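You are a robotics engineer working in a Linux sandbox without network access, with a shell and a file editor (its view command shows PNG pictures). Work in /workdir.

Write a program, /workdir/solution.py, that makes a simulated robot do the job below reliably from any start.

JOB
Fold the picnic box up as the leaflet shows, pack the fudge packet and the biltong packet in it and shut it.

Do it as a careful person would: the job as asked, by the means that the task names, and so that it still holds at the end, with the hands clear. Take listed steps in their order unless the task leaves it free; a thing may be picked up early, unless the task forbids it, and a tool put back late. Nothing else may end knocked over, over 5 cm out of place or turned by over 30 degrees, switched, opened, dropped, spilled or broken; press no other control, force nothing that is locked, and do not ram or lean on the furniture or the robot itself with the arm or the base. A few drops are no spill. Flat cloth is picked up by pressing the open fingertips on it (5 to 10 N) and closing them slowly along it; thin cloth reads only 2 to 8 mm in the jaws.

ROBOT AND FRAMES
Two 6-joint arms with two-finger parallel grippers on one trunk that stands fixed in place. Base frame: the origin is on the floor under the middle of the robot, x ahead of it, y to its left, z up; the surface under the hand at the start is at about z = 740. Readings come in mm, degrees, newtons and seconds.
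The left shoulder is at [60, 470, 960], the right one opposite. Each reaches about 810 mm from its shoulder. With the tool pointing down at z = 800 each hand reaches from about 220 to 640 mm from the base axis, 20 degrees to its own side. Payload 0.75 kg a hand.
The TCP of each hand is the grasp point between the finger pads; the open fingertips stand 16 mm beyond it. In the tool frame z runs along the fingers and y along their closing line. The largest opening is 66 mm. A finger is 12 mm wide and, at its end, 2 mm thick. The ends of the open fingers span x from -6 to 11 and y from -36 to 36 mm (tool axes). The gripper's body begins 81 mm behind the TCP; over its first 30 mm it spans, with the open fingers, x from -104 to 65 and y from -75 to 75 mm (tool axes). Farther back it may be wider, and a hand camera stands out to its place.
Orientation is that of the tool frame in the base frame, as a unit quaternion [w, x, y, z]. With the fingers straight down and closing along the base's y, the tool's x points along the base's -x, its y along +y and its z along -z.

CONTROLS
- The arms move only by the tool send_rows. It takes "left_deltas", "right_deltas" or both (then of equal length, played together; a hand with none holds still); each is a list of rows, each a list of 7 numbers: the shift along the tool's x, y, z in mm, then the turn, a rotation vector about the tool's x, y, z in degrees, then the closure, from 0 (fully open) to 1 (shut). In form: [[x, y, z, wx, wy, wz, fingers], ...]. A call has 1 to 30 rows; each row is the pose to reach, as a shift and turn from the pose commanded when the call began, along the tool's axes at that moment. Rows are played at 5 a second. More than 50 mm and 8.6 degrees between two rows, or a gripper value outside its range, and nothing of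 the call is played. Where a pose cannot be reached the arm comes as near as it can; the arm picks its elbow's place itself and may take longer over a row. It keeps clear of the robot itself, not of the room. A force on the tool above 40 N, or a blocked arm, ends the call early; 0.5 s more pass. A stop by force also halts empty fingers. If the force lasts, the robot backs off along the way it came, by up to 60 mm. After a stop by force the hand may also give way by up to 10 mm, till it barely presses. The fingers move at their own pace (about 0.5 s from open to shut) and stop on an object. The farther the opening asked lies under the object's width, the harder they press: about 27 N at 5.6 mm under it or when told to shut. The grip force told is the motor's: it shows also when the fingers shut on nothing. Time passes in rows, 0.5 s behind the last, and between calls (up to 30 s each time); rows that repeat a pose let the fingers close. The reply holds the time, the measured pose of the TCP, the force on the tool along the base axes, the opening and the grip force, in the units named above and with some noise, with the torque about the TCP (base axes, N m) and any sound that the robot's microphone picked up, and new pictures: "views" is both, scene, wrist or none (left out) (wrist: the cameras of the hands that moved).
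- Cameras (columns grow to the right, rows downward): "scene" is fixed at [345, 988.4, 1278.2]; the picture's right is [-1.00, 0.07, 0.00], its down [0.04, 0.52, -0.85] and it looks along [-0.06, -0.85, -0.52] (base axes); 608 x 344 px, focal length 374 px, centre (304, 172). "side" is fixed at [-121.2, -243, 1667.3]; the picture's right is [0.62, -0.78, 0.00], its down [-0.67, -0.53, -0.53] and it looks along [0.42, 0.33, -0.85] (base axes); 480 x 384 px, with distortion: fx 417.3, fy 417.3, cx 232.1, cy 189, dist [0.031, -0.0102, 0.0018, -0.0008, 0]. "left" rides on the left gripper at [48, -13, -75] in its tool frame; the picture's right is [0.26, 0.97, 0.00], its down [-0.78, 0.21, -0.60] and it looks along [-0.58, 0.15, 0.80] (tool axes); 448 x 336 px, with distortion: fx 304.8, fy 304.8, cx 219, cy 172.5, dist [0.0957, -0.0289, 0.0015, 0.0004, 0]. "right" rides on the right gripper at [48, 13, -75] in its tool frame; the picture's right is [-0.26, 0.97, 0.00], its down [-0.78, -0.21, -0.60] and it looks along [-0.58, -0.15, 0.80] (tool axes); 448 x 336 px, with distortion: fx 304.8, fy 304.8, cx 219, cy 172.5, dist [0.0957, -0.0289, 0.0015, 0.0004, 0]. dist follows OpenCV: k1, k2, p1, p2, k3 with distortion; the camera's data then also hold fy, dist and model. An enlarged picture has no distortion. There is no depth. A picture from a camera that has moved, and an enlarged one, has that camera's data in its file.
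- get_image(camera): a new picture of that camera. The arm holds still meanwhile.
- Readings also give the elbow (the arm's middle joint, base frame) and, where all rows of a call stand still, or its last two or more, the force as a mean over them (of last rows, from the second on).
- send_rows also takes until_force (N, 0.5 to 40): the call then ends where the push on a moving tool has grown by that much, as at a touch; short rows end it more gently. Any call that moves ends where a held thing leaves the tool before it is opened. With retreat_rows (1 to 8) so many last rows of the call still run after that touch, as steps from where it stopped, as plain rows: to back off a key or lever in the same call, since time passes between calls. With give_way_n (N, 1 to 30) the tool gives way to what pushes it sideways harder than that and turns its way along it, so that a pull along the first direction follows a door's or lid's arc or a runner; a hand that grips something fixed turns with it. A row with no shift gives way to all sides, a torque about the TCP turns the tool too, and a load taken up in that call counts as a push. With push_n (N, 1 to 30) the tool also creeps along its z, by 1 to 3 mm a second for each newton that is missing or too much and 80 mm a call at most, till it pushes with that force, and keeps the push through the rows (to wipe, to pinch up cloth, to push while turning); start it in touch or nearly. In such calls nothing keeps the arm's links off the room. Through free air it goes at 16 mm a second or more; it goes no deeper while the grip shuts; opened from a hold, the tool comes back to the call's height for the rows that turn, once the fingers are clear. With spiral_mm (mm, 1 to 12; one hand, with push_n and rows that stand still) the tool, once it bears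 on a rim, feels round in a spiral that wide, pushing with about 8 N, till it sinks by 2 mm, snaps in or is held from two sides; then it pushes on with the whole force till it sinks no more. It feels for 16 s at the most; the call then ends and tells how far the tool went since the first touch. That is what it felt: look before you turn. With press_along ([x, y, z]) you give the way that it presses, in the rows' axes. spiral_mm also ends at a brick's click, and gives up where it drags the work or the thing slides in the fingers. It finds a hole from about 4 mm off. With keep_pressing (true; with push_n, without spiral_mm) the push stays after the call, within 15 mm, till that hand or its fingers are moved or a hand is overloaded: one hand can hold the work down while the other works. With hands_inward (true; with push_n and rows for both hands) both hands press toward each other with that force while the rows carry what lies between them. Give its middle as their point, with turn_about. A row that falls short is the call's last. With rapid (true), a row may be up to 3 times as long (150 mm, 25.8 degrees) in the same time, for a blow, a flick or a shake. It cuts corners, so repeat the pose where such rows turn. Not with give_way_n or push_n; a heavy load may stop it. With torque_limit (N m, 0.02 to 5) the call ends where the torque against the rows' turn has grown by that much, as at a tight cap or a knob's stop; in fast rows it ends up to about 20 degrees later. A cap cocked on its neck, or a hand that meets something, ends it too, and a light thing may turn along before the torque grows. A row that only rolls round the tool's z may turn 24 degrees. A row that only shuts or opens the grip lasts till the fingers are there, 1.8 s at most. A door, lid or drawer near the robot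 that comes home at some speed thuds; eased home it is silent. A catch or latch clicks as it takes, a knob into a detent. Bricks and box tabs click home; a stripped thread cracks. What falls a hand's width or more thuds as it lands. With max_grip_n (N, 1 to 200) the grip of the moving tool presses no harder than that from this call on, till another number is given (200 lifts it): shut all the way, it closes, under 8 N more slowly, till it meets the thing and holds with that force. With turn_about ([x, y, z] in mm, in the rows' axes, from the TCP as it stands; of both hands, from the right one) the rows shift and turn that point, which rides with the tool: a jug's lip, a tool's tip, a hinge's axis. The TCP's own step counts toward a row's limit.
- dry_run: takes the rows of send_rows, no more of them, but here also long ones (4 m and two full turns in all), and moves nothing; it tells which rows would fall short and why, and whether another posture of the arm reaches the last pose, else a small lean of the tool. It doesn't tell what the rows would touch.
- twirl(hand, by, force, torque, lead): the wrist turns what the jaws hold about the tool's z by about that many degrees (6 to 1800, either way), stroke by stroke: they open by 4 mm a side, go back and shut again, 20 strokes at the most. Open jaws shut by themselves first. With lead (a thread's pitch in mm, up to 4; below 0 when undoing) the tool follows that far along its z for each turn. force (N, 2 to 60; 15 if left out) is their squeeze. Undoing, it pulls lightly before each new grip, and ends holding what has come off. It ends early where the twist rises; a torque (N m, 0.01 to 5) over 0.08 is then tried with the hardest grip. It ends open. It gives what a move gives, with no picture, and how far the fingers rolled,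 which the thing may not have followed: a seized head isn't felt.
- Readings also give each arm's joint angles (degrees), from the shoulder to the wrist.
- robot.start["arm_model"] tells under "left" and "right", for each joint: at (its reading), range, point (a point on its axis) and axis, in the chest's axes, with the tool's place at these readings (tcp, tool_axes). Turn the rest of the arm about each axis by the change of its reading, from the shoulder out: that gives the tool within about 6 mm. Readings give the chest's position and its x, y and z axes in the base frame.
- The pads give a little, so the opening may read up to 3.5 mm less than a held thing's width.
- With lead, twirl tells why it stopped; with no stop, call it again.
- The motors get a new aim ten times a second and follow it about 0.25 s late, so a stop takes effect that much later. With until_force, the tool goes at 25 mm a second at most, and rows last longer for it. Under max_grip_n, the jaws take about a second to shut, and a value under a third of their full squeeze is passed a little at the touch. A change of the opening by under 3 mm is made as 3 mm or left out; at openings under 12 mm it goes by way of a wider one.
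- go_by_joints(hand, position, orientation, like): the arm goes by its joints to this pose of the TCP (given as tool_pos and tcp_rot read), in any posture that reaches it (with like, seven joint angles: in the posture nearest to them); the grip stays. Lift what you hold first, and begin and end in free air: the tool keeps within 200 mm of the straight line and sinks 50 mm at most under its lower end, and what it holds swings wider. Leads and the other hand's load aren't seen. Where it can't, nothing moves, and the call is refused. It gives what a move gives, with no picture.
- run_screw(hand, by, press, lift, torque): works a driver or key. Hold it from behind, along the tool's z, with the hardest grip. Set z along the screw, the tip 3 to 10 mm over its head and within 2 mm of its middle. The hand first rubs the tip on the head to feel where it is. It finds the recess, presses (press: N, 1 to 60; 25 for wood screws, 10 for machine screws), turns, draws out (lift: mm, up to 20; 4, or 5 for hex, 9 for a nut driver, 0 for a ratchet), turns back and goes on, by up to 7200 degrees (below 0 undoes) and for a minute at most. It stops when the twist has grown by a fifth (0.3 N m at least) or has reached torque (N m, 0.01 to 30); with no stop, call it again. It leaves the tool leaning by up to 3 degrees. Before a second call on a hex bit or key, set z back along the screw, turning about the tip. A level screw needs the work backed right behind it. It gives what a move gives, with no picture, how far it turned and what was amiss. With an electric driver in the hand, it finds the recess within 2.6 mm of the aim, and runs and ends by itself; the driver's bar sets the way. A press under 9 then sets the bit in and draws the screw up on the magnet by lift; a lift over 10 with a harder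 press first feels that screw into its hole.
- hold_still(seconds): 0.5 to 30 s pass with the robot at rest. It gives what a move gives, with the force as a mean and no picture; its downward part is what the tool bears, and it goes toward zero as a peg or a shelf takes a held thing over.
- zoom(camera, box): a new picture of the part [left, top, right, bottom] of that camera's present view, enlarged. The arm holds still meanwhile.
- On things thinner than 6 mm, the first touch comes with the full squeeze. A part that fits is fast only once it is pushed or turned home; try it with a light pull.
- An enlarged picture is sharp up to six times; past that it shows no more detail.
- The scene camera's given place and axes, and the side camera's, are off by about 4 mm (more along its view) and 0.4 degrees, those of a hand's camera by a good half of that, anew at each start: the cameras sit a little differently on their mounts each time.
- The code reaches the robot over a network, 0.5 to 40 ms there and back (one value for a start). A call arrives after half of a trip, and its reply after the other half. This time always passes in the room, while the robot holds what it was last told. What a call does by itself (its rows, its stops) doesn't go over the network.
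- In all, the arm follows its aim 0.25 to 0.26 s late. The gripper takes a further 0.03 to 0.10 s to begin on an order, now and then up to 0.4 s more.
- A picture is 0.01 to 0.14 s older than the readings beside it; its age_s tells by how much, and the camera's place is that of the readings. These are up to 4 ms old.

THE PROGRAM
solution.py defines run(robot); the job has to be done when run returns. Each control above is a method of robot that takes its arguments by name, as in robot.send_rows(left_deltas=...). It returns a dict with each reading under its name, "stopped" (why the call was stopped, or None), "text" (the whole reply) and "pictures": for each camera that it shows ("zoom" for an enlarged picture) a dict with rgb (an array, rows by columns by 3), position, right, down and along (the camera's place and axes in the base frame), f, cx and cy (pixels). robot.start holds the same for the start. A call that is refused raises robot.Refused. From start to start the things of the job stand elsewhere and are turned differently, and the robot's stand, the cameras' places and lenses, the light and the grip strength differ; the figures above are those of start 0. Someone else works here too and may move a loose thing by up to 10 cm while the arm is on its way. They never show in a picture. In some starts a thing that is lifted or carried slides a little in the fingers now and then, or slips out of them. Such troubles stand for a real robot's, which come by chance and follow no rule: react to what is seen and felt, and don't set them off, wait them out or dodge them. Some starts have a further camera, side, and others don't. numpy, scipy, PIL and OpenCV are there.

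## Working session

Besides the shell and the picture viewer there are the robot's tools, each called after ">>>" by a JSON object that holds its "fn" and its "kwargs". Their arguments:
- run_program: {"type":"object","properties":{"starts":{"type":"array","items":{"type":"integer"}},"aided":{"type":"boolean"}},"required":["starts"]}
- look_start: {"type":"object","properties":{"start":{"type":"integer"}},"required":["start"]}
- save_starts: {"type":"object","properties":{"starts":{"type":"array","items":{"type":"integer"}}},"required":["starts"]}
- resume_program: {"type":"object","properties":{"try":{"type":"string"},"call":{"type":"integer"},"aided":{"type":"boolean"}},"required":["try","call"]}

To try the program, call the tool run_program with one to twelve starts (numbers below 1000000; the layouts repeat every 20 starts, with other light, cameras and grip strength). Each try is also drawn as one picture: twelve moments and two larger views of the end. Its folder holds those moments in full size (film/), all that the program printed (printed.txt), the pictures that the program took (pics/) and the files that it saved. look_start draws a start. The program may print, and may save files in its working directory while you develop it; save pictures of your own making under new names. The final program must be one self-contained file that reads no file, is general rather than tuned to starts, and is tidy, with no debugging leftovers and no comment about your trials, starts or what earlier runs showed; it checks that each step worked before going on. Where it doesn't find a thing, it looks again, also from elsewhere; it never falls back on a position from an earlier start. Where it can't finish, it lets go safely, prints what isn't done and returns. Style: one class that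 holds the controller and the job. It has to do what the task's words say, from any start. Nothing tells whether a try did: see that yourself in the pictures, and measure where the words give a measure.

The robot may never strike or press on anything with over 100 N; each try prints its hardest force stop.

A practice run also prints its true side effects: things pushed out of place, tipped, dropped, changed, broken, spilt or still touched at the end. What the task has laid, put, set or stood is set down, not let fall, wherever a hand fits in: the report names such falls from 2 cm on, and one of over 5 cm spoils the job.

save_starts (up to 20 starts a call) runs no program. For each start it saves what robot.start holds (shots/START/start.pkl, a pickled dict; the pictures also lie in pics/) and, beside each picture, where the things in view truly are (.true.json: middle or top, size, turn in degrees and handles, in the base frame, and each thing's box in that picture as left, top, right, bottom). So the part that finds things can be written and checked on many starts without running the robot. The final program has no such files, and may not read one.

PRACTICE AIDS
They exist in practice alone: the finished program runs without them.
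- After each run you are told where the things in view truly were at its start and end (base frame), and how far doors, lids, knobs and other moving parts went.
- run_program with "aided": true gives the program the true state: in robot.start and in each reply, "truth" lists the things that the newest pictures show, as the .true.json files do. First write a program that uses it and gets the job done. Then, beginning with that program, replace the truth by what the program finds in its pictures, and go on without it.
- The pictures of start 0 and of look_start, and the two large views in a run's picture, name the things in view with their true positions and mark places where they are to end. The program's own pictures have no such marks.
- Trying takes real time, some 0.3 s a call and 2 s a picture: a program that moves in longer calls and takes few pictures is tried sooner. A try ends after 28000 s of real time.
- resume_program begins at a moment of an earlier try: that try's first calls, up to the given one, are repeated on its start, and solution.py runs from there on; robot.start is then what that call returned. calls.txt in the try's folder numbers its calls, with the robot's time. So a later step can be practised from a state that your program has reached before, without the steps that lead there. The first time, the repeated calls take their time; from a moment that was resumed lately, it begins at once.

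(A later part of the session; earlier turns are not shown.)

>>> {"fn": "run_program", "kwargs": {"starts": [0,1,2,3,5,7,8,11,12,15,17,19], "aided": true}}

```text
start 0: the program crashed; ended at 40 s after 15 calls; force stops 1, the hardest at 41 N; side effects: pk fudge broken; pk fudge is still touched; picture: runs/052_start0/film.png
truly, at the start (base frame, mm): picnic box middle [320.0, 197.0, 741.0], turned -6.0 degrees; fudge packet middle [229.0, -144.0, 751.0], turned -96.0 degrees; picnic box inside top [321.0, 199.0, 743.0], turned -6.0 degrees; biltong packet middle [352.0, -195.0, 751.0], turned 99.0 degrees; picnic box leaflet middle [574.0, 311.0, 873.0], turned -90.0 degrees; picnic box inner wall middle [301.0, 21.0, 741.0], turned to 0.0 degrees (shut 90.0, open 0.0); picnic box right back ear middle [446.0, 301.0, 741.0], turned to 0.0 degrees (shut 90.0, open 0.0); picnic box wall top middle [304.0, 50.0, 741.0], turned to -0.0 degrees (shut 90.0, open 0.0); picnic box right lid wing middle [449.0, 419.0, 741.0], turned to 0.0 degrees (shut 90.0, open 0.0); soap mould leaflet middle [576.0, -126.0, 873.0], turned 90.0 degrees; picnic box back wall middle [334.0, 315.0, 741.0], turned to -0.0 degrees (shut 90.0, open 0.0); picnic box front wall middle [307.0, 80.0, 741.0], turned to -0.0 degrees (shut 90.0, open 0.0); picnic box right front ear middle [420.0, 68.0, 741.0], turned to -0.0 degrees (shut 90.0, open 0.0); picnic box lid middle [346.0, 427.0, 741.0], turned to 0.0 degrees (shut 90.0, open 0.0); picnic box right side middle [433.0, 185.0, 741.0], turned to 0.0 degrees (shut 90.0, open 0.0); picnic box left front ear middle [195.0, 93.0, 741.0], turned to -0.0 degrees (shut 90.0, open 0.0)
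truly, at the end (base frame, mm): picnic box middle [320.0, 197.0, 741.0], turned -6.0 degrees; fudge packet middle [230.0, -142.0, 747.0], turned -97.0 degrees; picnic box inside top [321.0, 199.0, 743.0], turned -6.0 degrees; biltong packet middle [352.0, -195.0, 751.0], turned 99.0 degrees; picnic box lid middle [346.0, 427.0, 741.0], turned to 0.0 degrees (shut 90.0, open 0.0); picnic box inner wall middle [301.0, 21.0, 741.0], turned to 0.0 degrees (shut 90.0, open 0.0); picnic box back wall middle [334.0, 315.0, 741.0], turned to -0.0 degrees (shut 90.0, open 0.0); picnic box right lid wing middle [449.0, 419.0, 741.0], turned to 0.0 degrees (shut 90.0, open 0.0); picnic box right back ear middle [446.0, 301.0, 741.0], turned to 0.0 degrees (shut 90.0, open 0.0); picnic box wall top middle [304.0, 50.0, 741.0], turned to -0.0 degrees (shut 90.0, open 0.0); picnic box leaflet middle [574.0, 311.0, 873.0], turned -90.0 degrees; picnic box left lid wing middle [244.0, 442.0, 741.0], turned to 0.0 degrees (shut 90.0, open 0.0); picnic box lid flap middle [358.0, 535.0, 741.0], turned to 0.0 degrees (shut 90.0, open 0.0); picnic box left front ear middle [195.0, 93.0, 741.0], turned to -0.0 degrees (shut 90.0, open 0.0); picnic box left back ear middle [221.0, 327.0, 741.0], turned to 0.0 degrees (shut 90.0, open 0.0); picnic box front wall middle [307.0, 80.0, 741.0], turned to -0.0 degrees (shut 90.0, open 0.0)
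truly, parts that move: picnic box inner wall turns from 90 (shut) to 0 (open) degrees: 0 at the start, 0 to 0 on the way, 0 at the end; picnic box right back ear turns from 90 (shut) to 0 (open) degrees: 0 at the start, 0 to 0 on the way, 0 at the end; picnic box wall top turns from 90 (shut) to 0 (open) degrees: -0 at the start, -0 to -0 on the way, -0 at the end; picnic box right lid wing turns from 90 (shut) to 0 (open) degrees: 0 at the start, 0 to 0 on the way, 0 at the end; picnic box back wall turns from 90 (shut) to 0 (open) degrees: -0 at the start, -0 to -0 on the way, -0 at the end; picnic box front wall turns from 90 (shut) to 0 (open) degrees: -0 at the start, -0 to -0 on the way, -0 at the end; picnic box right front ear turns from 90 (shut) to 0 (open) degrees: -0 at the start, -0 to -0 on the way, -0 at the end; picnic box lid turns from 90 (shut) to 0 (open) degrees: 0 at the start, 0 to 0 on the way, 0 at the end
Traceback (most recent call last):
  File "solution.py", line 1546, in run
    job.shot("end"); b = job.true_box(False)
    ~~~~~~~~^^^^^^^
  File "solution.py", line 1479, in shot
    if hasattr(self.robot, "snap"): return self.robot.shot(tag)
                                           ~~~~~~~~~~~~~~~^^^^^
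TypeError: Robot.__getattr__.<locals>.call() takes 0 positional arguments but 1 was given

start 1: the program crashed; ended at 53 s after 19 calls; force stops 0; side effects: none; picture: runs/052_start1/film.png
truly, at the start (base frame, mm): picnic box middle [281.0, 186.0, 741.0], turned 19.0 degrees; fudge packet middle [292.0, -224.0, 751.0], turned 102.0 degrees; picnic box inside top [281.0, 187.0, 743.0], turned 19.0 degrees; biltong packet middle [397.0, -139.0, 751.0], turned -61.0 degrees; picnic box front wall middle [319.0, 74.0, 741.0], turned to -0.0 degrees (shut 90.0, open 0.0); picnic box wall top middle [328.0, 45.0, 741.0], turned to -0.0 degrees (shut 90.0, open 0.0); picnic box right front ear middle [426.0, 110.0, 741.0], turned to -0.0 degrees (shut 90.0, open 0.0); picnic box right side middle [388.0, 222.0, 741.0], turned to -0.0 degrees (shut 90.0, open 0.0); picnic box inner wall middle [338.0, 17.0, 741.0], turned to -0.0 degrees (shut 90.0, open 0.0); soap mould leaflet middle [576.0, -126.0, 873.0], turned 90.0 degrees; picnic box left front ear middle [211.0, 38.0, 741.0], turned to -0.0 degrees (shut 90.0, open 0.0); picnic box left side middle [174.0, 150.0, 741.0], turned to 0.0 degrees (shut 90.0, open 0.0); picnic box back wall middle [244.0, 298.0, 741.0], turned to -0.0 degrees (shut 90.0, open 0.0); picnic box right back ear middle [351.0, 333.0, 741.0], turned to 0.0 degrees (shut 90.0, open 0.0); picnic box leaflet middle [574.0, 311.0, 873.0], turned -90.0 degrees; picnic box left back ear middle [137.0, 261.0, 741.0], turned to 0.0 degrees (shut 90.0, open 0.0)
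truly, at the end (base frame, mm): picnic box middle [281.0, 186.0, 741.0], turned 19.0 degrees; fudge packet middle [292.0, -224.0, 751.0], turned 102.0 degrees; picnic box inside top [281.0, 187.0, 743.0], turned 19.0 degrees; biltong packet middle [397.0, -139.0, 751.0], turned -61.0 degrees; picnic box inner wall middle [338.0, 17.0, 741.0], turned to -0.0 degrees (shut 90.0, open 0.0); soap mould leaflet middle [576.0, -126.0, 873.0], turned 90.0 degrees; picnic box wall top middle [328.0, 45.0, 741.0], turned to -0.0 degrees (shut 90.0, open 0.0); picnic box front wall middle [319.0, 74.0, 741.0], turned to -0.0 degrees (shut 90.0, open 0.0); picnic box right front ear middle [426.0, 110.0, 741.0], turned to -0.0 degrees (shut 90.0, open 0.0); picnic box left front ear middle [211.0, 38.0, 741.0], turned to -0.0 degrees (shut 90.0, open 0.0); picnic box right lid wing middle [304.0, 441.0, 741.0], turned to 0.0 degrees (shut 90.0, open 0.0); picnic box right back ear middle [351.0, 333.0, 741.0], turned to 0.0 degrees (shut 90.0, open 0.0); picnic box leaflet middle [574.0, 311.0, 873.0], turned -90.0 degrees; picnic box lid middle [208.0, 405.0, 741.0], turned to 0.0 degrees (shut 90.0, open 0.0); picnic box back wall middle [244.0, 298.0, 741.0], turned to -0.0 degrees (shut 90.0, open 0.0); picnic box lid flap middle [173.0, 508.0, 741.0], turned to 0.0 degrees (shut 90.0, open 0.0)
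truly, parts that move: picnic box front wall turns from 90 (shut) to 0 (open) degrees: -0 at the start, -0 to -0 on the way, -0 at the end; picnic box wall top turns from 90 (shut) to 0 (open) degrees: -0 at the start, -0 to -0 on the way, -0 at the end; picnic box right front ear turns from 90 (shut) to 0 (open) degrees: -0 at the start, -0 to -0 on the way, -0 at the end; picnic box right side turns from 90 (shut) to 0 (open) degrees: -0 at the start, -0 to -0 on the way, -0 at the end; picnic box inner wall turns from 90 (shut) to 0 (open) degrees: -0 at the start, -0 to -0 on the way, -0 at the end; picnic box left front ear turns from 90 (shut) to 0 (open) degrees: -0 at the start, -0 to -0 on the way, -0 at the end; picnic box left side turns from 90 (shut) to 0 (open) degrees: 0 at the start, 0 to 0 on the way, 0 at the end; picnic box back wall turns from 90 (shut) to 0 (open) degrees: -0 at the start, -0 to -0 on the way, -0 at the end
Traceback (most recent call last):
  File "solution.py", line 1546, in run
    job.shot("end"); b = job.true_box(False)
    ~~~~~~~~^^^^^^^
  File "solution.py", line 1479, in shot
    if hasattr(self.robot, "snap"): return self.robot.shot(tag)
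                                           ~~~~~~~~~~~~~~~^^^^^
TypeError: Robot.__getattr__.<locals>.call() takes 0 positional arguments but 1 was given

start 2: the program crashed; ended at 38 s after 16 calls; force stops 0; side effects: none; picture: runs/052_start2/film.png
truly, at the start (base frame, mm): picnic box middle [382.0, 243.0, 741.0], turned 18.0 degrees; fudge packet middle [344.0, -33.0, 751.0], turned -106.0 degrees; picnic box inside top [382.0, 245.0, 743.0], turned 18.0 degrees; biltong packet middle [508.0, -43.0, 751.0], turned -108.0 degrees; picnic box left front ear middle [310.0, 97.0, 741.0], turned to -0.0 degrees (shut 90.0, open 0.0); picnic box inner wall middle [436.0, 74.0, 741.0], turned to -0.0 degrees (shut 90.0, open 0.0); picnic box wall top middle [427.0, 102.0, 741.0], turned to -0.0 degrees (shut 90.0, open 0.0); picnic box right side middle [490.0, 277.0, 741.0], turned to -0.0 degrees (shut 90.0, open 0.0); picnic box right back ear middle [455.0, 389.0, 741.0], turned to 0.0 degrees (shut 90.0, open 0.0); picnic box front wall middle [418.0, 130.0, 741.0], turned to -0.0 degrees (shut 90.0, open 0.0); picnic box back wall middle [347.0, 356.0, 741.0], turned to -0.0 degrees (shut 90.0, open 0.0); picnic box leaflet middle [672.0, 412.0, 873.0], turned -90.0 degrees; picnic box right front ear middle [526.0, 165.0, 741.0], turned to -0.0 degrees (shut 90.0, open 0.0); picnic box left side middle [275.0, 209.0, 741.0], turned to 0.0 degrees (shut 90.0, open 0.0); picnic box left back ear middle [239.0, 321.0, 741.0], turned to 0.0 degrees (shut 90.0, open 0.0); picnic box right lid wing middle [410.0, 498.0, 741.0], turned to 0.0 degrees (shut 90.0, open 0.0)
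truly, at the end (base frame, mm): picnic box middle [382.0, 243.0, 741.0], turned 18.0 degrees; fudge packet middle [344.0, -33.0, 751.0], turned -106.0 degrees; picnic box inside top [382.0, 245.0, 743.0], turned 18.0 degrees; biltong packet middle [508.0, -43.0, 751.0], turned -108.0 degrees; picnic box inner wall middle [436.0, 74.0, 741.0], turned to -0.0 degrees (shut 90.0, open 0.0); picnic box wall top middle [427.0, 102.0, 741.0], turned to -0.0 degrees (shut 90.0, open 0.0); soap mould leaflet middle [676.0, -26.0, 873.0], turned 90.0 degrees; picnic box lid middle [313.0, 463.0, 741.0], turned to 0.0 degrees (shut 90.0, open 0.0); picnic box right lid wing middle [410.0, 498.0, 741.0], turned to 0.0 degrees (shut 90.0, open 0.0); picnic box back wall middle [347.0, 356.0, 741.0], turned to -0.0 degrees (shut 90.0, open 0.0); picnic box right back ear middle [455.0, 389.0, 741.0], turned to 0.0 degrees (shut 90.0, open 0.0); picnic box front wall middle [418.0, 130.0, 741.0], turned to -0.0 degrees (shut 90.0, open 0.0); picnic box right front ear middle [526.0, 165.0, 741.0], turned to -0.0 degrees (shut 90.0, open 0.0); picnic box left lid wing middle [214.0, 436.0, 741.0], turned to 0.0 degrees (shut 90.0, open 0.0); picnic box lid flap middle [280.0, 567.0, 741.0], turned to 0.0 degrees (shut 90.0, open 0.0); picnic box left back ear middle [239.0, 321.0, 741.0], turned to 0.0 degrees (shut 90.0, open 0.0)
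truly, parts that move: picnic box left front ear turns from 90 (shut) to 0 (open) degrees: -0 at the start, -0 to -0 on the way, -0 at the end; picnic box inner wall turns from 90 (shut) to 0 (open) degrees: -0 at the start, -0 to -0 on the way, -0 at the end; picnic box wall top turns from 90 (shut) to 0 (open) degrees: -0 at the start, -0 to -0 on the way, -0 at the end; picnic box right side turns from 90 (shut) to 0 (open) degrees: -0 at the start, -0 to -0 on the way, -0 at the end; picnic box right back ear turns from 90 (shut) to 0 (open) degrees: 0 at the start, 0 to 0 on the way, 0 at the end; picnic box front wall turns from 90 (shut) to 0 (open) degrees: -0 at the start, -0 to -0 on the way, -0 at the end; picnic box back wall turns from 90 (shut) to 0 (open) degrees: -0 at the start, -0 to -0 on the way, -0 at the end; picnic box right front ear turns from 90 (shut) to 0 (open) degrees: -0 at the start, -0 to -0 on the way, -0 at the end
Traceback (most recent call last):
  File "solution.py", line 1546, in run
    job.shot("end"); b = job.true_box(False)
    ~~~~~~~~^^^^^^^
  File "solution.py", line 1479, in shot
    if hasattr(self.robot, "snap"): return self.robot.shot(tag)
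                                           ~~~~~~~~~~~~~~~^^^^^
TypeError: Robot.__getattr__.<locals>.call() takes 0 positional arguments but 1 was given

start 3: the program crashed; ended at 51 s after 19 calls; force stops 0; side effects: none; picture: runs/052_start3/film.png
truly, at the start (base frame, mm): picnic box middle [364.0, 154.0, 741.0], turned 9.0 degrees; fudge packet middle [314.0, -134.0, 751.0], turned -92.0 degrees; picnic box inside top [364.0, 156.0, 743.0], turned 9.0 degrees; biltong packet middle [428.0, -137.0, 751.0], turned -129.0 degrees; picnic box right back ear middle [458.0, 288.0, 741.0], turned to 0.0 degrees (shut 90.0, open 0.0); picnic box back wall middle [346.0, 271.0, 741.0], turned to -0.0 degrees (shut 90.0, open 0.0); picnic box leaflet middle [624.0, 361.0, 873.0], turned -90.0 degrees; picnic box right lid wing middle [430.0, 402.0, 741.0], turned to 0.0 degrees (shut 90.0, open 0.0); picnic box right side middle [476.0, 172.0, 741.0], turned to 0.0 degrees (shut 90.0, open 0.0); picnic box lid middle [329.0, 383.0, 741.0], turned to 0.0 degrees (shut 90.0, open 0.0); picnic box inner wall middle [391.0, -21.0, 741.0], turned to -0.0 degrees (shut 90.0, open 0.0); picnic box wall top middle [387.0, 8.0, 741.0], turned to -0.0 degrees (shut 90.0, open 0.0); picnic box left front ear middle [270.0, 21.0, 741.0], turned to -0.0 degrees (shut 90.0, open 0.0); picnic box front wall middle [382.0, 37.0, 741.0], turned to -0.0 degrees (shut 90.0, open 0.0); picnic box left back ear middle [234.0, 253.0, 741.0], turned to 0.0 degrees (shut 90.0, open 0.0); picnic box left lid wing middle [227.0, 371.0, 741.0], turned to 0.0 degrees (shut 90.0, open 0.0)
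truly, at the end (base frame, mm): picnic box middle [364.0, 154.0, 741.0], turned 9.0 degrees; fudge packet middle [314.0, -134.0, 751.0], turned -92.0 degrees; picnic box inside top [364.0, 156.0, 743.0], turned 9.0 degrees; biltong packet middle [428.0, -137.0, 751.0], turned -129.0 degrees; picnic box inner wall middle [391.0, -21.0, 741.0], turned to -0.0 degrees (shut 90.0, open 0.0); picnic box wall top middle [387.0, 8.0, 741.0], turned to -0.0 degrees (shut 90.0, open 0.0); picnic box front wall middle [382.0, 37.0, 741.0], turned to -0.0 degrees (shut 90.0, open 0.0); soap mould leaflet middle [626.0, -76.0, 873.0], turned 90.0 degrees; picnic box right front ear middle [494.0, 55.0, 741.0], turned to -0.0 degrees (shut 90.0, open 0.0); picnic box left front ear middle [270.0, 21.0, 741.0], turned to -0.0 degrees (shut 90.0, open 0.0); picnic box lid middle [329.0, 383.0, 741.0], turned to 0.0 degrees (shut 90.0, open 0.0); picnic box right side middle [476.0, 172.0, 741.0], turned to 0.0 degrees (shut 90.0, open 0.0); picnic box lid flap middle [312.0, 490.0, 741.0], turned to 0.0 degrees (shut 90.0, open 0.0); picnic box right lid wing middle [430.0, 402.0, 741.0], turned to 0.0 degrees (shut 90.0, open 0.0); picnic box left side middle [252.0, 137.0, 741.0], turned to 0.0 degrees (shut 90.0, open 0.0); picnic box left lid wing middle [227.0, 371.0, 741.0], turned to 0.0 degrees (shut 90.0, open 0.0)
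truly, parts that move: picnic box right back ear turns from 90 (shut) to 0 (open) degrees: 0 at the start, 0 to 0 on the way, 0 at the end; picnic box back wall turns from 90 (shut) to 0 (open) degrees: -0 at the start, -0 to -0 on the way, -0 at the end; picnic box right lid wing turns from 90 (shut) to 0 (open) degrees: 0 at the start, 0 to 0 on the way, 0 at the end; picnic box right side turns from 90 (shut) to 0 (open) degrees: 0 at the start, 0 to 0 on the way, 0 at the end; picnic box lid turns from 90 (shut) to 0 (open) degrees: 0 at the start, 0 to 0 on the way, 0 at the end; picnic box inner wall turns from 90 (shut) to 0 (open) degrees: -0 at the start, -0 to -0 on the way, -0 at the end; picnic box wall top turns from 90 (shut) to 0 (open) degrees: -0 at the start, -0 to -0 on the way, -0 at the end; picnic box left front ear turns from 90 (shut) to 0 (open) degrees: -0 at the start, -0 to -0 on the way, -0 at the end
Traceback (most recent call last):
  File "solution.py", line 1546, in run
    job.shot("end"); b = job.true_box(False)
    ~~~~~~~~^^^^^^^
  File "solution.py", line 1479, in shot
    if hasattr(self.robot, "snap"): return self.robot.shot(tag)
                                           ~~~~~~~~~~~~~~~^^^^^
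TypeError: Robot.__getattr__.<locals>.call() takes 0 positional arguments but 1 was given

start 5: the program crashed; ended at 37 s after 16 calls; force stops 0; side effects: none; picture: runs/052_start5/film.png
truly, at the start (base frame, mm): picnic box middle [385.0, 211.0, 741.0], turned -1.0 degrees; fudge packet middle [255.0, -66.0, 751.0], turned -107.0 degrees; picnic box inside top [385.0, 213.0, 743.0], turned -1.0 degrees; biltong packet middle [418.0, -70.0, 751.0], turned 179.0 degrees; picnic box back wall middle [388.0, 329.0, 741.0], turned to -0.0 degrees (shut 90.0, open 0.0); picnic box lid middle [391.0, 442.0, 741.0], turned to 0.0 degrees (shut 90.0, open 0.0); picnic box inner wall middle [381.0, 34.0, 741.0], turned to -0.0 degrees (shut 90.0, open 0.0); picnic box wall top middle [382.0, 63.0, 741.0], turned to -0.0 degrees (shut 90.0, open 0.0); picnic box left back ear middle [275.0, 331.0, 741.0], turned to 0.0 degrees (shut 90.0, open 0.0); picnic box left lid wing middle [289.0, 448.0, 741.0], turned to 0.0 degrees (shut 90.0, open 0.0); picnic box right back ear middle [501.0, 326.0, 741.0], turned to 0.0 degrees (shut 90.0, open 0.0); picnic box leaflet middle [624.0, 411.0, 873.0], turned -90.0 degrees; picnic box right lid wing middle [494.0, 443.0, 741.0], turned to 0.0 degrees (shut 90.0, open 0.0); picnic box front wall middle [382.0, 93.0, 741.0], turned to -0.0 degrees (shut 90.0, open 0.0); picnic box left front ear middle [269.0, 96.0, 741.0], turned to -0.0 degrees (shut 90.0, open 0.0); picnic box lid flap middle [394.0, 551.0, 741.0], turned to 0.0 degrees (shut 90.0, open 0.0)
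truly, at the end (base frame, mm): picnic box middle [385.0, 211.0, 741.0], turned -1.0 degrees; fudge packet middle [255.0, -66.0, 751.0], turned -107.0 degrees; picnic box inside top [385.0, 213.0, 743.0], turned -1.0 degrees; biltong packet middle [418.0, -70.0, 751.0], turned 179.0 degrees; picnic box inner wall middle [381.0, 34.0, 741.0], turned to -0.0 degrees (shut 90.0, open 0.0); picnic box wall top middle [382.0, 63.0, 741.0], turned to -0.0 degrees (shut 90.0, open 0.0); picnic box lid middle [391.0, 442.0, 741.0], turned to 0.0 degrees (shut 90.0, open 0.0); picnic box front wall middle [382.0, 93.0, 741.0], turned to -0.0 degrees (shut 90.0, open 0.0); picnic box right front ear middle [495.0, 91.0, 741.0], turned to -0.0 degrees (shut 90.0, open 0.0); picnic box back wall middle [388.0, 329.0, 741.0], turned to -0.0 degrees (shut 90.0, open 0.0); picnic box left lid wing middle [289.0, 448.0, 741.0], turned to 0.0 degrees (shut 90.0, open 0.0); picnic box left back ear middle [275.0, 331.0, 741.0], turned to 0.0 degrees (shut 90.0, open 0.0); picnic box right lid wing middle [494.0, 443.0, 741.0], turned to 0.0 degrees (shut 90.0, open 0.0); soap mould leaflet middle [626.0, -26.0, 873.0], turned 90.0 degrees; picnic box lid flap middle [394.0, 551.0, 741.0], turned to 0.0 degrees (shut 90.0, open 0.0); picnic box right back ear middle [501.0, 326.0, 741.0], turned to 0.0 degrees (shut 90.0, open 0.0)
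truly, parts that move: picnic box back wall turns from 90 (shut) to 0 (open) degrees: -0 at the start, -0 to -0 on the way, -0 at the end; picnic box lid turns from 90 (shut) to 0 (open) degrees: 0 at the start, 0 to 0 on the way, 0 at the end; picnic box inner wall turns from 90 (shut) to 0 (open) degrees: -0 at the start, -0 to -0 on the way, -0 at the end; picnic box wall top turns from 90 (shut) to 0 (open) degrees: -0 at the start, -0 to -0 on the way, -0 at the end; picnic box left back ear turns from 90 (shut) to 0 (open) degrees: 0 at the start, 0 to 0 on the way, 0 at the end; picnic box left lid wing turns from 90 (shut) to 0 (open) degrees: 0 at the start, 0 to 0 on the way, 0 at the end; picnic box right back ear turns from 90 (shut) to 0 (open) degrees: 0 at the start, 0 to 0 on the way, 0 at the end; picnic box right lid wing turns from 90 (shut) to 0 (open) degrees: 0 at the start, 0 to 0 on the way, 0 at the end
Traceback (most recent call last):
  File "solution.py", line 1546, in run
    job.shot("end"); b = job.true_box(False)
    ~~~~~~~~^^^^^^^
  File "solution.py", line 1479, in shot
    if hasattr(self.robot, "snap"): return self.robot.shot(tag)
                                           ~~~~~~~~~~~~~~~^^^^^
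TypeError: Robot.__getattr__.<locals>.call() takes 0 positional arguments but 1 was given

start 7: the program crashed; ended at 37 s after 15 calls; force stops 0; side effects: none; picture: runs/052_start7/film.png
truly, at the start (base frame, mm): picnic box middle [311.0, 183.0, 741.0], turned 21.0 degrees; fudge packet middle [271.0, -107.0, 751.0], turned 130.0 degrees; picnic box inside top [311.0, 185.0, 743.0], turned 21.0 degrees; biltong packet middle [422.0, -116.0, 751.0], turned -23.0 degrees; picnic box leaflet middle [624.0, 361.0, 873.0], turned -90.0 degrees; picnic box right back ear middle [375.0, 333.0, 741.0], turned to 0.0 degrees (shut 90.0, open 0.0); picnic box inner wall middle [374.0, 17.0, 741.0], turned to -0.0 degrees (shut 90.0, open 0.0); picnic box wall top middle [364.0, 44.0, 741.0], turned to -0.0 degrees (shut 90.0, open 0.0); picnic box right side middle [417.0, 223.0, 741.0], turned to -0.0 degrees (shut 90.0, open 0.0); picnic box left front ear middle [247.0, 33.0, 741.0], turned to -0.0 degrees (shut 90.0, open 0.0); picnic box front wall middle [353.0, 72.0, 741.0], turned to -0.0 degrees (shut 90.0, open 0.0); picnic box right lid wing middle [324.0, 439.0, 741.0], turned to 0.0 degrees (shut 90.0, open 0.0); picnic box back wall middle [269.0, 294.0, 741.0], turned to -0.0 degrees (shut 90.0, open 0.0); picnic box right front ear middle [459.0, 113.0, 741.0], turned to -0.0 degrees (shut 90.0, open 0.0); soap mould leaflet middle [626.0, -76.0, 873.0], turned 90.0 degrees; picnic box lid middle [230.0, 399.0, 741.0], turned to -0.0 degrees (shut 90.0, open 0.0)
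truly, at the end (base frame, mm): picnic box middle [311.0, 183.0, 741.0], turned 21.0 degrees; fudge packet middle [271.0, -107.0, 751.0], turned 130.0 degrees; picnic box inside top [311.0, 185.0, 743.0], turned 21.0 degrees; biltong packet middle [422.0, -116.0, 751.0], turned -23.0 degrees; picnic box inner wall middle [374.0, 17.0, 741.0], turned to -0.0 degrees (shut 90.0, open 0.0); picnic box back wall middle [269.0, 294.0, 741.0], turned to -0.0 degrees (shut 90.0, open 0.0); picnic box wall top middle [364.0, 44.0, 741.0], turned to -0.0 degrees (shut 90.0, open 0.0); picnic box lid middle [230.0, 399.0, 741.0], turned to -0.0 degrees (shut 90.0, open 0.0); picnic box right back ear middle [375.0, 333.0, 741.0], turned to 0.0 degrees (shut 90.0, open 0.0); picnic box right lid wing middle [324.0, 439.0, 741.0], turned to 0.0 degrees (shut 90.0, open 0.0); soap mould leaflet middle [626.0, -76.0, 873.0], turned 90.0 degrees; picnic box front wall middle [353.0, 72.0, 741.0], turned to -0.0 degrees (shut 90.0, open 0.0); picnic box left back ear middle [164.0, 253.0, 741.0], turned to 0.0 degrees (shut 90.0, open 0.0); picnic box left lid wing middle [132.0, 366.0, 741.0], turned to 0.0 degrees (shut 90.0, open 0.0); picnic box right front ear middle [459.0, 113.0, 741.0], turned to -0.0 degrees (shut 90.0, open 0.0); picnic box left front ear middle [247.0, 33.0, 741.0], turned to -0.0 degrees (shut 90.0, open 0.0)
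truly, parts that move: picnic box right back ear turns from 90 (shut) to 0 (open) degrees: 0 at the start, 0 to 0 on the way, 0 at the end; picnic box inner wall turns from 90 (shut) to 0 (open) degrees: -0 at the start, -0 to -0 on the way, -0 at the end; picnic box wall top turns from 90 (shut) to 0 (open) degrees: -0 at the start, -0 to -0 on the way, -0 at the end; picnic box right side turns from 90 (shut) to 0 (open) degrees: -0 at the start, -0 to -0 on the way, -0 at the end; picnic box left front ear turns from 90 (shut) to 0 (open) degrees: -0 at the start, -0 to -0 on the way, -0 at the end; picnic box front wall turns from 90 (shut) to 0 (open) degrees: -0 at the start, -0 to -0 on the way, -0 at the end; picnic box right lid wing turns from 90 (shut) to 0 (open) degrees: 0 at the start, 0 to 0 on the way, 0 at the end; picnic box back wall turns from 90 (shut) to 0 (open) degrees: -0 at the start, -0 to -0 on the way, -0 at the end
Traceback (most recent call last):
  File "solution.py", line 1546, in run
    job.shot("end"); b = job.true_box(False)
    ~~~~~~~~^^^^^^^
  File "solution.py", line 1479, in shot
    if hasattr(self.robot, "snap"): return self.robot.shot(tag)
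                                           ~~~~~~~~~~~~~~~^^^^^
TypeError: Robot.__getattr__.<locals>.call() takes 0 positional arguments but 1 was given

start 8: the program crashed; ended at 132 s after 66 calls; force stops 0; side effects: picnic is still touched; picnic right side is still touched; picture: runs/052_start8/film.png
truly, at the start (base frame, mm): picnic box middle [259.0, 76.0, 741.0], turned 12.0 degrees; fudge packet middle [234.0, -258.0, 751.0], turned -68.0 degrees; picnic box inside top [259.0, 78.0, 743.0], turned 12.0 degrees; biltong packet middle [379.0, -287.0, 751.0], turned -66.0 degrees; picnic box right side middle [370.0, 100.0, 741.0], turned to -0.0 degrees (shut 90.0, open 0.0); picnic box right front ear middle [395.0, -14.0, 741.0], turned to -0.0 degrees (shut 90.0, open 0.0); picnic box right back ear middle [344.0, 215.0, 741.0], turned to 0.0 degrees (shut 90.0, open 0.0); picnic box front wall middle [285.0, -39.0, 741.0], turned to -0.0 degrees (shut 90.0, open 0.0); picnic box back wall middle [234.0, 192.0, 741.0], turned to -0.0 degrees (shut 90.0, open 0.0); picnic box wall top middle [291.0, -68.0, 741.0], turned to -0.0 degrees (shut 90.0, open 0.0); picnic box inner wall middle [297.0, -97.0, 741.0], turned to -0.0 degrees (shut 90.0, open 0.0); picnic box left side middle [149.0, 52.0, 741.0], turned to 0.0 degrees (shut 90.0, open 0.0); picnic box left front ear middle [174.0, -63.0, 741.0], turned to -0.0 degrees (shut 90.0, open 0.0); picnic box leaflet middle [574.0, 261.0, 873.0], turned -90.0 degrees; picnic box left back ear middle [124.0, 167.0, 741.0], turned to 0.0 degrees (shut 90.0, open 0.0); picnic box right lid wing middle [309.0, 328.0, 741.0], turned to 0.0 degrees (shut 90.0, open 0.0)
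truly, at the end (base frame, mm): picnic box middle [287.0, 95.0, 741.0], turned 10.0 degrees; fudge packet middle [234.0, -258.0, 751.0], turned -68.0 degrees; picnic box inside top [287.0, 96.0, 743.0], turned 10.0 degrees; biltong packet middle [379.0, -287.0, 751.0], turned -66.0 degrees; picnic box right back ear middle [341.0, 208.0, 776.0], turned to -60.9 degrees (shut 90.0, open 0.0); picnic box right side middle [349.0, 106.0, 752.0], turned to 155.7 degrees (shut 90.0, open 0.0); picnic box back wall middle [267.0, 211.0, 741.0], turned to 0.0 degrees (shut 90.0, open 0.0); picnic box left side middle [176.0, 75.0, 742.0], turned to 0.0 degrees (shut 90.0, open 0.0); picnic box front wall middle [308.0, -22.0, 742.0], turned to 0.0 degrees (shut 90.0, open 0.0); picnic box right front ear middle [377.0, 7.0, 776.0], turned to -60.9 degrees (shut 90.0, open 0.0); picnic box left front ear middle [197.0, -41.0, 742.0], turned to 0.0 degrees (shut 90.0, open 0.0); picnic box wall top middle [314.0, -51.0, 742.0], turned to 0.2 degrees (shut 90.0, open 0.0); picnic box left back ear middle [155.0, 190.0, 742.0], turned to 0.0 degrees (shut 90.0, open 0.0); picnic box inner wall middle [319.0, -80.0, 742.0], turned to -0.0 degrees (shut 90.0, open 0.0); picnic box lid middle [247.0, 322.0, 742.0], turned to -0.0 degrees (shut 90.0, open 0.0); picnic box right lid wing middle [347.0, 344.0, 742.0], turned to 0.1 degrees (shut 90.0, open 0.0)
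truly, parts that move: picnic box right side turns from 90 (shut) to 0 (open) degrees: -0 at the start, -0 to 155.7 on the way, 155.7 at the end; picnic box right front ear turns from 90 (shut) to 0 (open) degrees: -0 at the start, -60.9 to -0 on the way, -60.9 at the end; picnic box right back ear turns from 90 (shut) to 0 (open) degrees: 0 at the start, -60.9 to 0 on the way, -60.9 at the end; picnic box front wall turns from 90 (shut) to 0 (open) degrees: -0 at the start, -0 to 0.1 on the way, 0 at the end; picnic box back wall turns from 90 (shut) to 0 (open) degrees: -0 at the start, -0 to -0 on the way, 0 at the end; picnic box wall top turns from 90 (shut) to 0 (open) degrees: -0 at the start, -0 to 0.2 on the way, 0.2 at the end; picnic box inner wall turns from 90 (shut) to 0 (open) degrees: -0 at the start, -0 to -0 on the way, -0 at the end; picnic box left side turns from 90 (shut) to 0 (open) degrees: 0 at the start, 0 to 0 on the way, 0 at the end
Traceback (most recent call last):
  File "solution.py", line 1546, in run
    job.shot("end"); b = job.true_box(False)
    ~~~~~~~~^^^^^^^
  File "solution.py", line 1479, in shot
    if hasattr(self.robot, "snap"): return self.robot.shot(tag)
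                                           ~~~~~~~~~~~~~~~^^^^^
TypeError: Robot.__getattr__.<locals>.call() takes 0 positional arguments but 1 was given

start 11: the program crashed; ended at 39 s after 13 calls; force stops 0; side effects: none; picture: runs/052_start11/film.png
truly, at the start (base frame, mm): picnic box middle [354.0, 186.0, 741.0], turned 4.0 degrees; fudge packet middle [262.0, -77.0, 751.0], turned -112.0 degrees; picnic box inside top [354.0, 188.0, 743.0], turned 4.0 degrees; biltong packet middle [377.0, -180.0, 751.0], turned 68.0 degrees; picnic box back wall middle [344.0, 304.0, 741.0], turned to -0.0 degrees (shut 90.0, open 0.0); picnic box right back ear middle [457.0, 312.0, 741.0], turned to 0.0 degrees (shut 90.0, open 0.0); picnic box right side middle [466.0, 195.0, 741.0], turned to 0.0 degrees (shut 90.0, open 0.0); picnic box leaflet middle [624.0, 361.0, 873.0], turned -90.0 degrees; picnic box lid middle [336.0, 417.0, 741.0], turned to 0.0 degrees (shut 90.0, open 0.0); picnic box left back ear middle [232.0, 295.0, 741.0], turned to 0.0 degrees (shut 90.0, open 0.0); picnic box right lid wing middle [438.0, 428.0, 741.0], turned to 0.0 degrees (shut 90.0, open 0.0); picnic box left side middle [241.0, 178.0, 741.0], turned to 0.0 degrees (shut 90.0, open 0.0); picnic box front wall middle [363.0, 68.0, 741.0], turned to -0.0 degrees (shut 90.0, open 0.0); picnic box right front ear middle [475.0, 78.0, 741.0], turned to -0.0 degrees (shut 90.0, open 0.0); picnic box wall top middle [365.0, 39.0, 741.0], turned to -0.0 degrees (shut 90.0, open 0.0); picnic box left lid wing middle [233.0, 412.0, 741.0], turned to 0.0 degrees (shut 90.0, open 0.0)
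truly, at the end (base frame, mm): picnic box middle [354.0, 186.0, 741.0], turned 4.0 degrees; fudge packet middle [262.0, -77.0, 751.0], turned -112.0 degrees; picnic box inside top [354.0, 188.0, 743.0], turned 4.0 degrees; biltong packet middle [377.0, -180.0, 751.0], turned 68.0 degrees; picnic box lid middle [336.0, 417.0, 741.0], turned to 0.0 degrees (shut 90.0, open 0.0); picnic box back wall middle [344.0, 304.0, 741.0], turned to -0.0 degrees (shut 90.0, open 0.0); picnic box right lid wing middle [438.0, 428.0, 741.0], turned to 0.0 degrees (shut 90.0, open 0.0); picnic box inner wall middle [367.0, 9.0, 741.0], turned to -0.0 degrees (shut 90.0, open 0.0); picnic box right back ear middle [457.0, 312.0, 741.0], turned to 0.0 degrees (shut 90.0, open 0.0); picnic box left lid wing middle [233.0, 412.0, 741.0], turned to 0.0 degrees (shut 90.0, open 0.0); picnic box wall top middle [365.0, 39.0, 741.0], turned to -0.0 degrees (shut 90.0, open 0.0); picnic box left back ear middle [232.0, 295.0, 741.0], turned to 0.0 degrees (shut 90.0, open 0.0); picnic box lid flap middle [327.0, 525.0, 741.0], turned to 0.0 degrees (shut 90.0, open 0.0); picnic box front wall middle [363.0, 68.0, 741.0], turned to -0.0 degrees (shut 90.0, open 0.0); picnic box leaflet middle [624.0, 361.0, 873.0], turned -90.0 degrees; picnic box right side middle [466.0, 195.0, 741.0], turned to 0.0 degrees (shut 90.0, open 0.0)
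truly, parts that move: picnic box back wall turns from 90 (shut) to 0 (open) degrees: -0 at the start, -0 to -0 on the way, -0 at the end; picnic box right back ear turns from 90 (shut) to 0 (open) degrees: 0 at the start, 0 to 0 on the way, 0 at the end; picnic box right side turns from 90 (shut) to 0 (open) degrees: 0 at the start, 0 to 0 on the way, 0 at the end; picnic box lid turns from 90 (shut) to 0 (open) degrees: 0 at the start, 0 to 0 on the way, 0 at the end; picnic box left back ear turns from 90 (shut) to 0 (open) degrees: 0 at the start, 0 to 0 on the way, 0 at the end; picnic box right lid wing turns from 90 (shut) to 0 (open) degrees: 0 at the start, 0 to 0 on the way, 0 at the end; picnic box left side turns from 90 (shut) to 0 (open) degrees: 0 at the start, 0 to 0 on the way, 0 at the end; picnic box front wall turns from 90 (shut) to 0 (open) degrees: -0 at the start, -0 to -0 on the way, -0 at the end
Traceback (most recent call last):
  File "solution.py", line 1546, in run
    job.shot("end"); b = job.true_box(False)
    ~~~~~~~~^^^^^^^
  File "solution.py", line 1479, in shot
    if hasattr(self.robot, "snap"): return self.robot.shot(tag)
                                           ~~~~~~~~~~~~~~~^^^^^
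TypeError: Robot.__getattr__.<locals>.call() takes 0 positional arguments but 1 was given

start 12: the program crashed; ended at 39 s after 13 calls; force stops 0; side effects: none; picture: runs/052_start12/film.png
truly, at the start (base frame, mm): picnic box middle [375.0, 124.0, 741.0], turned 8.0 degrees; fudge packet middle [304.0, -193.0, 751.0], turned -94.0 degrees; picnic box inside top [375.0, 126.0, 743.0], turned 8.0 degrees; biltong packet middle [424.0, -258.0, 751.0], turned 177.0 degrees; picnic box left side middle [263.0, 109.0, 741.0], turned to 0.0 degrees (shut 90.0, open 0.0); picnic box front wall middle [391.0, 7.0, 741.0], turned to -0.0 degrees (shut 90.0, open 0.0); picnic box left front ear middle [279.0, -7.0, 741.0], turned to -0.0 degrees (shut 90.0, open 0.0); picnic box wall top middle [395.0, -22.0, 741.0], turned to -0.0 degrees (shut 90.0, open 0.0); picnic box inner wall middle [399.0, -52.0, 741.0], turned to -0.0 degrees (shut 90.0, open 0.0); picnic box right side middle [487.0, 140.0, 741.0], turned to 0.0 degrees (shut 90.0, open 0.0); picnic box back wall middle [359.0, 242.0, 741.0], turned to -0.0 degrees (shut 90.0, open 0.0); picnic box right front ear middle [503.0, 23.0, 741.0], turned to -0.0 degrees (shut 90.0, open 0.0); picnic box left back ear middle [247.0, 225.0, 741.0], turned to 0.0 degrees (shut 90.0, open 0.0); picnic box right back ear middle [471.0, 256.0, 741.0], turned to 0.0 degrees (shut 90.0, open 0.0); picnic box lid middle [344.0, 354.0, 741.0], turned to 0.0 degrees (shut 90.0, open 0.0); soap mould leaflet middle [676.0, -126.0, 873.0], turned 90.0 degrees
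truly, at the end (base frame, mm): picnic box middle [375.0, 124.0, 741.0], turned 8.0 degrees; fudge packet middle [304.0, -193.0, 751.0], turned -94.0 degrees; picnic box inside top [375.0, 126.0, 743.0], turned 8.0 degrees; biltong packet middle [424.0, -258.0, 751.0], turned 177.0 degrees; picnic box back wall middle [359.0, 242.0, 741.0], turned to -0.0 degrees (shut 90.0, open 0.0); picnic box lid middle [344.0, 354.0, 741.0], turned to 0.0 degrees (shut 90.0, open 0.0); picnic box inner wall middle [399.0, -52.0, 741.0], turned to -0.0 degrees (shut 90.0, open 0.0); picnic box left front ear middle [279.0, -7.0, 741.0], turned to -0.0 degrees (shut 90.0, open 0.0); picnic box right back ear middle [471.0, 256.0, 741.0], turned to 0.0 degrees (shut 90.0, open 0.0); picnic box right lid wing middle [445.0, 371.0, 741.0], turned to 0.0 degrees (shut 90.0, open 0.0); picnic box wall top middle [395.0, -22.0, 741.0], turned to -0.0 degrees (shut 90.0, open 0.0); picnic box left back ear middle [247.0, 225.0, 741.0], turned to 0.0 degrees (shut 90.0, open 0.0); picnic box left lid wing middle [242.0, 343.0, 741.0], turned to 0.0 degrees (shut 90.0, open 0.0); picnic box front wall middle [391.0, 7.0, 741.0], turned to -0.0 degrees (shut 90.0, open 0.0); picnic box lid flap middle [329.0, 461.0, 741.0], turned to 0.0 degrees (shut 90.0, open 0.0); picnic box right side middle [487.0, 140.0, 741.0], turned to 0.0 degrees (shut 90.0, open 0.0)
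truly, parts that move: picnic box left side turns from 90 (shut) to 0 (open) degrees: 0 at the start, 0 to 0 on the way, 0 at the end; picnic box front wall turns from 90 (shut) to 0 (open) degrees: -0 at the start, -0 to -0 on the way, -0 at the end; picnic box left front ear turns from 90 (shut) to 0 (open) degrees: -0 at the start, -0 to -0 on the way, -0 at the end; picnic box wall top turns from 90 (shut) to 0 (open) degrees: -0 at the start, -0 to -0 on the way, -0 at the end; picnic box inner wall turns from 90 (shut) to 0 (open) degrees: -0 at the start, -0 to -0 on the way, -0 at the end; picnic box right side turns from 90 (shut) to 0 (open) degrees: 0 at the start, 0 to 0 on the way, 0 at the end; picnic box back wall turns from 90 (shut) to 0 (open) degrees: -0 at the start, -0 to -0 on the way, -0 at the end; picnic box right front ear turns from 90 (shut) to 0 (open) degrees: -0 at the start, -0 to -0 on the way, -0 at the end
Traceback (most recent call last):
  File "solution.py", line 1546, in run
    job.shot("end"); b = job.true_box(False)
    ~~~~~~~~^^^^^^^
  File "solution.py", line 1479, in shot
    if hasattr(self.robot, "snap"): return self.robot.shot(tag)
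                                           ~~~~~~~~~~~~~~~^^^^^
TypeError: Robot.__getattr__.<locals>.call() takes 0 positional arguments but 1 was given

start 15: the program crashed; ended at 39 s after 16 calls; force stops 0; side effects: none; picture: runs/052_start15/film.png
truly, at the start (base frame, mm): picnic box middle [336.0, 21.0, 741.0], turned 0.0 degrees; fudge packet middle [317.0, -226.0, 751.0], turned -157.0 degrees; picnic box inside top [336.0, 23.0, 743.0], turned 0.0 degrees; biltong packet middle [338.0, -355.0, 751.0], turned -135.0 degrees; picnic box back wall middle [337.0, 139.0, 741.0], turned to -0.0 degrees (shut 90.0, open 0.0); picnic box right side middle [449.0, 20.0, 741.0], turned to 0.0 degrees (shut 90.0, open 0.0); picnic box left side middle [223.0, 22.0, 741.0], turned to 0.0 degrees (shut 90.0, open 0.0); picnic box right back ear middle [450.0, 138.0, 741.0], turned to 0.0 degrees (shut 90.0, open 0.0); picnic box inner wall middle [335.0, -157.0, 741.0], turned to -0.0 degrees (shut 90.0, open 0.0); picnic box front wall middle [335.0, -97.0, 741.0], turned to -0.0 degrees (shut 90.0, open 0.0); picnic box left back ear middle [224.0, 139.0, 741.0], turned to 0.0 degrees (shut 90.0, open 0.0); soap mould leaflet middle [626.0, -226.0, 873.0], turned 90.0 degrees; picnic box wall top middle [335.0, -127.0, 741.0], turned to -0.0 degrees (shut 90.0, open 0.0); picnic box right front ear middle [448.0, -97.0, 741.0], turned to -0.0 degrees (shut 90.0, open 0.0); picnic box left front ear middle [222.0, -96.0, 741.0], turned to -0.0 degrees (shut 90.0, open 0.0); picnic box lid middle [337.0, 252.0, 741.0], turned to 0.0 degrees (shut 90.0, open 0.0)
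truly, at the end (base frame, mm): picnic box middle [336.0, 21.0, 741.0], turned 0.0 degrees; fudge packet middle [317.0, -226.0, 751.0], turned -157.0 degrees; picnic box inside top [336.0, 23.0, 743.0], turned 0.0 degrees; biltong packet middle [338.0, -355.0, 751.0], turned -135.0 degrees; picnic box inner wall middle [335.0, -157.0, 741.0], turned to -0.0 degrees (shut 90.0, open 0.0); picnic box wall top middle [335.0, -127.0, 741.0], turned to -0.0 degrees (shut 90.0, open 0.0); picnic box front wall middle [335.0, -97.0, 741.0], turned to -0.0 degrees (shut 90.0, open 0.0); picnic box left front ear middle [222.0, -96.0, 741.0], turned to -0.0 degrees (shut 90.0, open 0.0); picnic box lid middle [337.0, 252.0, 741.0], turned to 0.0 degrees (shut 90.0, open 0.0); picnic box back wall middle [337.0, 139.0, 741.0], turned to -0.0 degrees (shut 90.0, open 0.0); picnic box right lid wing middle [440.0, 255.0, 741.0], turned to 0.0 degrees (shut 90.0, open 0.0); picnic box right back ear middle [450.0, 138.0, 741.0], turned to 0.0 degrees (shut 90.0, open 0.0); picnic box right front ear middle [448.0, -97.0, 741.0], turned to -0.0 degrees (shut 90.0, open 0.0); picnic box left lid wing middle [235.0, 256.0, 741.0], turned to 0.0 degrees (shut 90.0, open 0.0); picnic box left back ear middle [224.0, 139.0, 741.0], turned to 0.0 degrees (shut 90.0, open 0.0); picnic box lid flap middle [338.0, 361.0, 741.0], turned to 0.0 degrees (shut 90.0, open 0.0)
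truly, parts that move: picnic box back wall turns from 90 (shut) to 0 (open) degrees: -0 at the start, -0 to -0 on the way, -0 at the end; picnic box right side turns from 90 (shut) to 0 (open) degrees: 0 at the start, 0 to 0 on the way, 0 at the end; picnic box left side turns from 90 (shut) to 0 (open) degrees: 0 at the start, 0 to 0 on the way, 0 at the end; picnic box right back ear turns from 90 (shut) to 0 (open) degrees: 0 at the start, 0 to 0 on the way, 0 at the end; picnic box inner wall turns from 90 (shut) to 0 (open) degrees: -0 at the start, -0 to -0 on the way, -0 at the end; picnic box front wall turns from 90 (shut) to 0 (open) degrees: -0 at the start, -0 to -0 on the way, -0 at the end; picnic box left back ear turns from 90 (shut) to 0 (open) degrees: 0 at the start, 0 to 0 on the way, 0 at the end; picnic box wall top turns from 90 (shut) to 0 (open) degrees: -0 at the start, -0 to -0 on the way, -0 at the end
Traceback (most recent call last):
  File "solution.py", line 1546, in run
    job.shot("end"); b = job.true_box(False)
    ~~~~~~~~^^^^^^^
  File "solution.py", line 1479, in shot
    if hasattr(self.robot, "snap"): return self.robot.shot(tag)
                                           ~~~~~~~~~~~~~~~^^^^^
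TypeError: Robot.__getattr__.<locals>.call() takes 0 positional arguments but 1 was given

start 17: the program crashed; ended at 40 s after 15 calls; force stops 0; side effects: none; picture: runs/052_start17/film.png
truly, at the start (base frame, mm): picnic box middle [400.0, 122.0, 741.0], turned 0.0 degrees; fudge packet middle [361.0, -174.0, 751.0], turned 73.0 degrees; picnic box inside top [400.0, 123.0, 743.0], turned 0.0 degrees; biltong packet middle [479.0, -295.0, 751.0], turned 145.0 degrees; picnic box left side middle [287.0, 121.0, 741.0], turned to -0.0 degrees (shut 90.0, open 0.0); picnic box front wall middle [400.0, 3.0, 741.0], turned to -0.0 degrees (shut 90.0, open 0.0); picnic box left front ear middle [287.0, 4.0, 741.0], turned to -0.0 degrees (shut 90.0, open 0.0); picnic box wall top middle [400.0, -27.0, 741.0], turned to -0.0 degrees (shut 90.0, open 0.0); picnic box inner wall middle [400.0, -56.0, 741.0], turned to 0.0 degrees (shut 90.0, open 0.0); picnic box back wall middle [399.0, 240.0, 741.0], turned to -0.0 degrees (shut 90.0, open 0.0); picnic box left back ear middle [286.0, 239.0, 741.0], turned to 0.0 degrees (shut 90.0, open 0.0); picnic box right side middle [513.0, 122.0, 741.0], turned to 0.0 degrees (shut 90.0, open 0.0); picnic box right front ear middle [513.0, 4.0, 741.0], turned to -0.0 degrees (shut 90.0, open 0.0); soap mould leaflet middle [726.0, -176.0, 873.0], turned 90.0 degrees; picnic box right back ear middle [512.0, 239.0, 741.0], turned to 0.0 degrees (shut 90.0, open 0.0); picnic box lid middle [399.0, 353.0, 741.0], turned to 0.0 degrees (shut 90.0, open 0.0)
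truly, at the end (base frame, mm): picnic box middle [400.0, 122.0, 741.0], turned 0.0 degrees; fudge packet middle [361.0, -174.0, 751.0], turned 73.0 degrees; picnic box inside top [400.0, 123.0, 743.0], turned 0.0 degrees; biltong packet middle [479.0, -295.0, 751.0], turned 145.0 degrees; picnic box inner wall middle [400.0, -56.0, 741.0], turned to 0.0 degrees (shut 90.0, open 0.0); picnic box wall top middle [400.0, -27.0, 741.0], turned to -0.0 degrees (shut 90.0, open 0.0); picnic box lid middle [399.0, 353.0, 741.0], turned to 0.0 degrees (shut 90.0, open 0.0); picnic box front wall middle [400.0, 3.0, 741.0], turned to -0.0 degrees (shut 90.0, open 0.0); picnic box left lid wing middle [296.0, 356.0, 741.0], turned to 0.0 degrees (shut 90.0, open 0.0); picnic box left front ear middle [287.0, 4.0, 741.0], turned to -0.0 degrees (shut 90.0, open 0.0); picnic box back wall middle [399.0, 240.0, 741.0], turned to -0.0 degrees (shut 90.0, open 0.0); picnic box lid flap middle [399.0, 461.0, 741.0], turned to 0.0 degrees (shut 90.0, open 0.0); picnic box right lid wing middle [502.0, 357.0, 741.0], turned to 0.0 degrees (shut 90.0, open 0.0); picnic box left back ear middle [286.0, 239.0, 741.0], turned to 0.0 degrees (shut 90.0, open 0.0); picnic box right front ear middle [513.0, 4.0, 741.0], turned to -0.0 degrees (shut 90.0, open 0.0); picnic box right back ear middle [512.0, 239.0, 741.0], turned to 0.0 degrees (shut 90.0, open 0.0)
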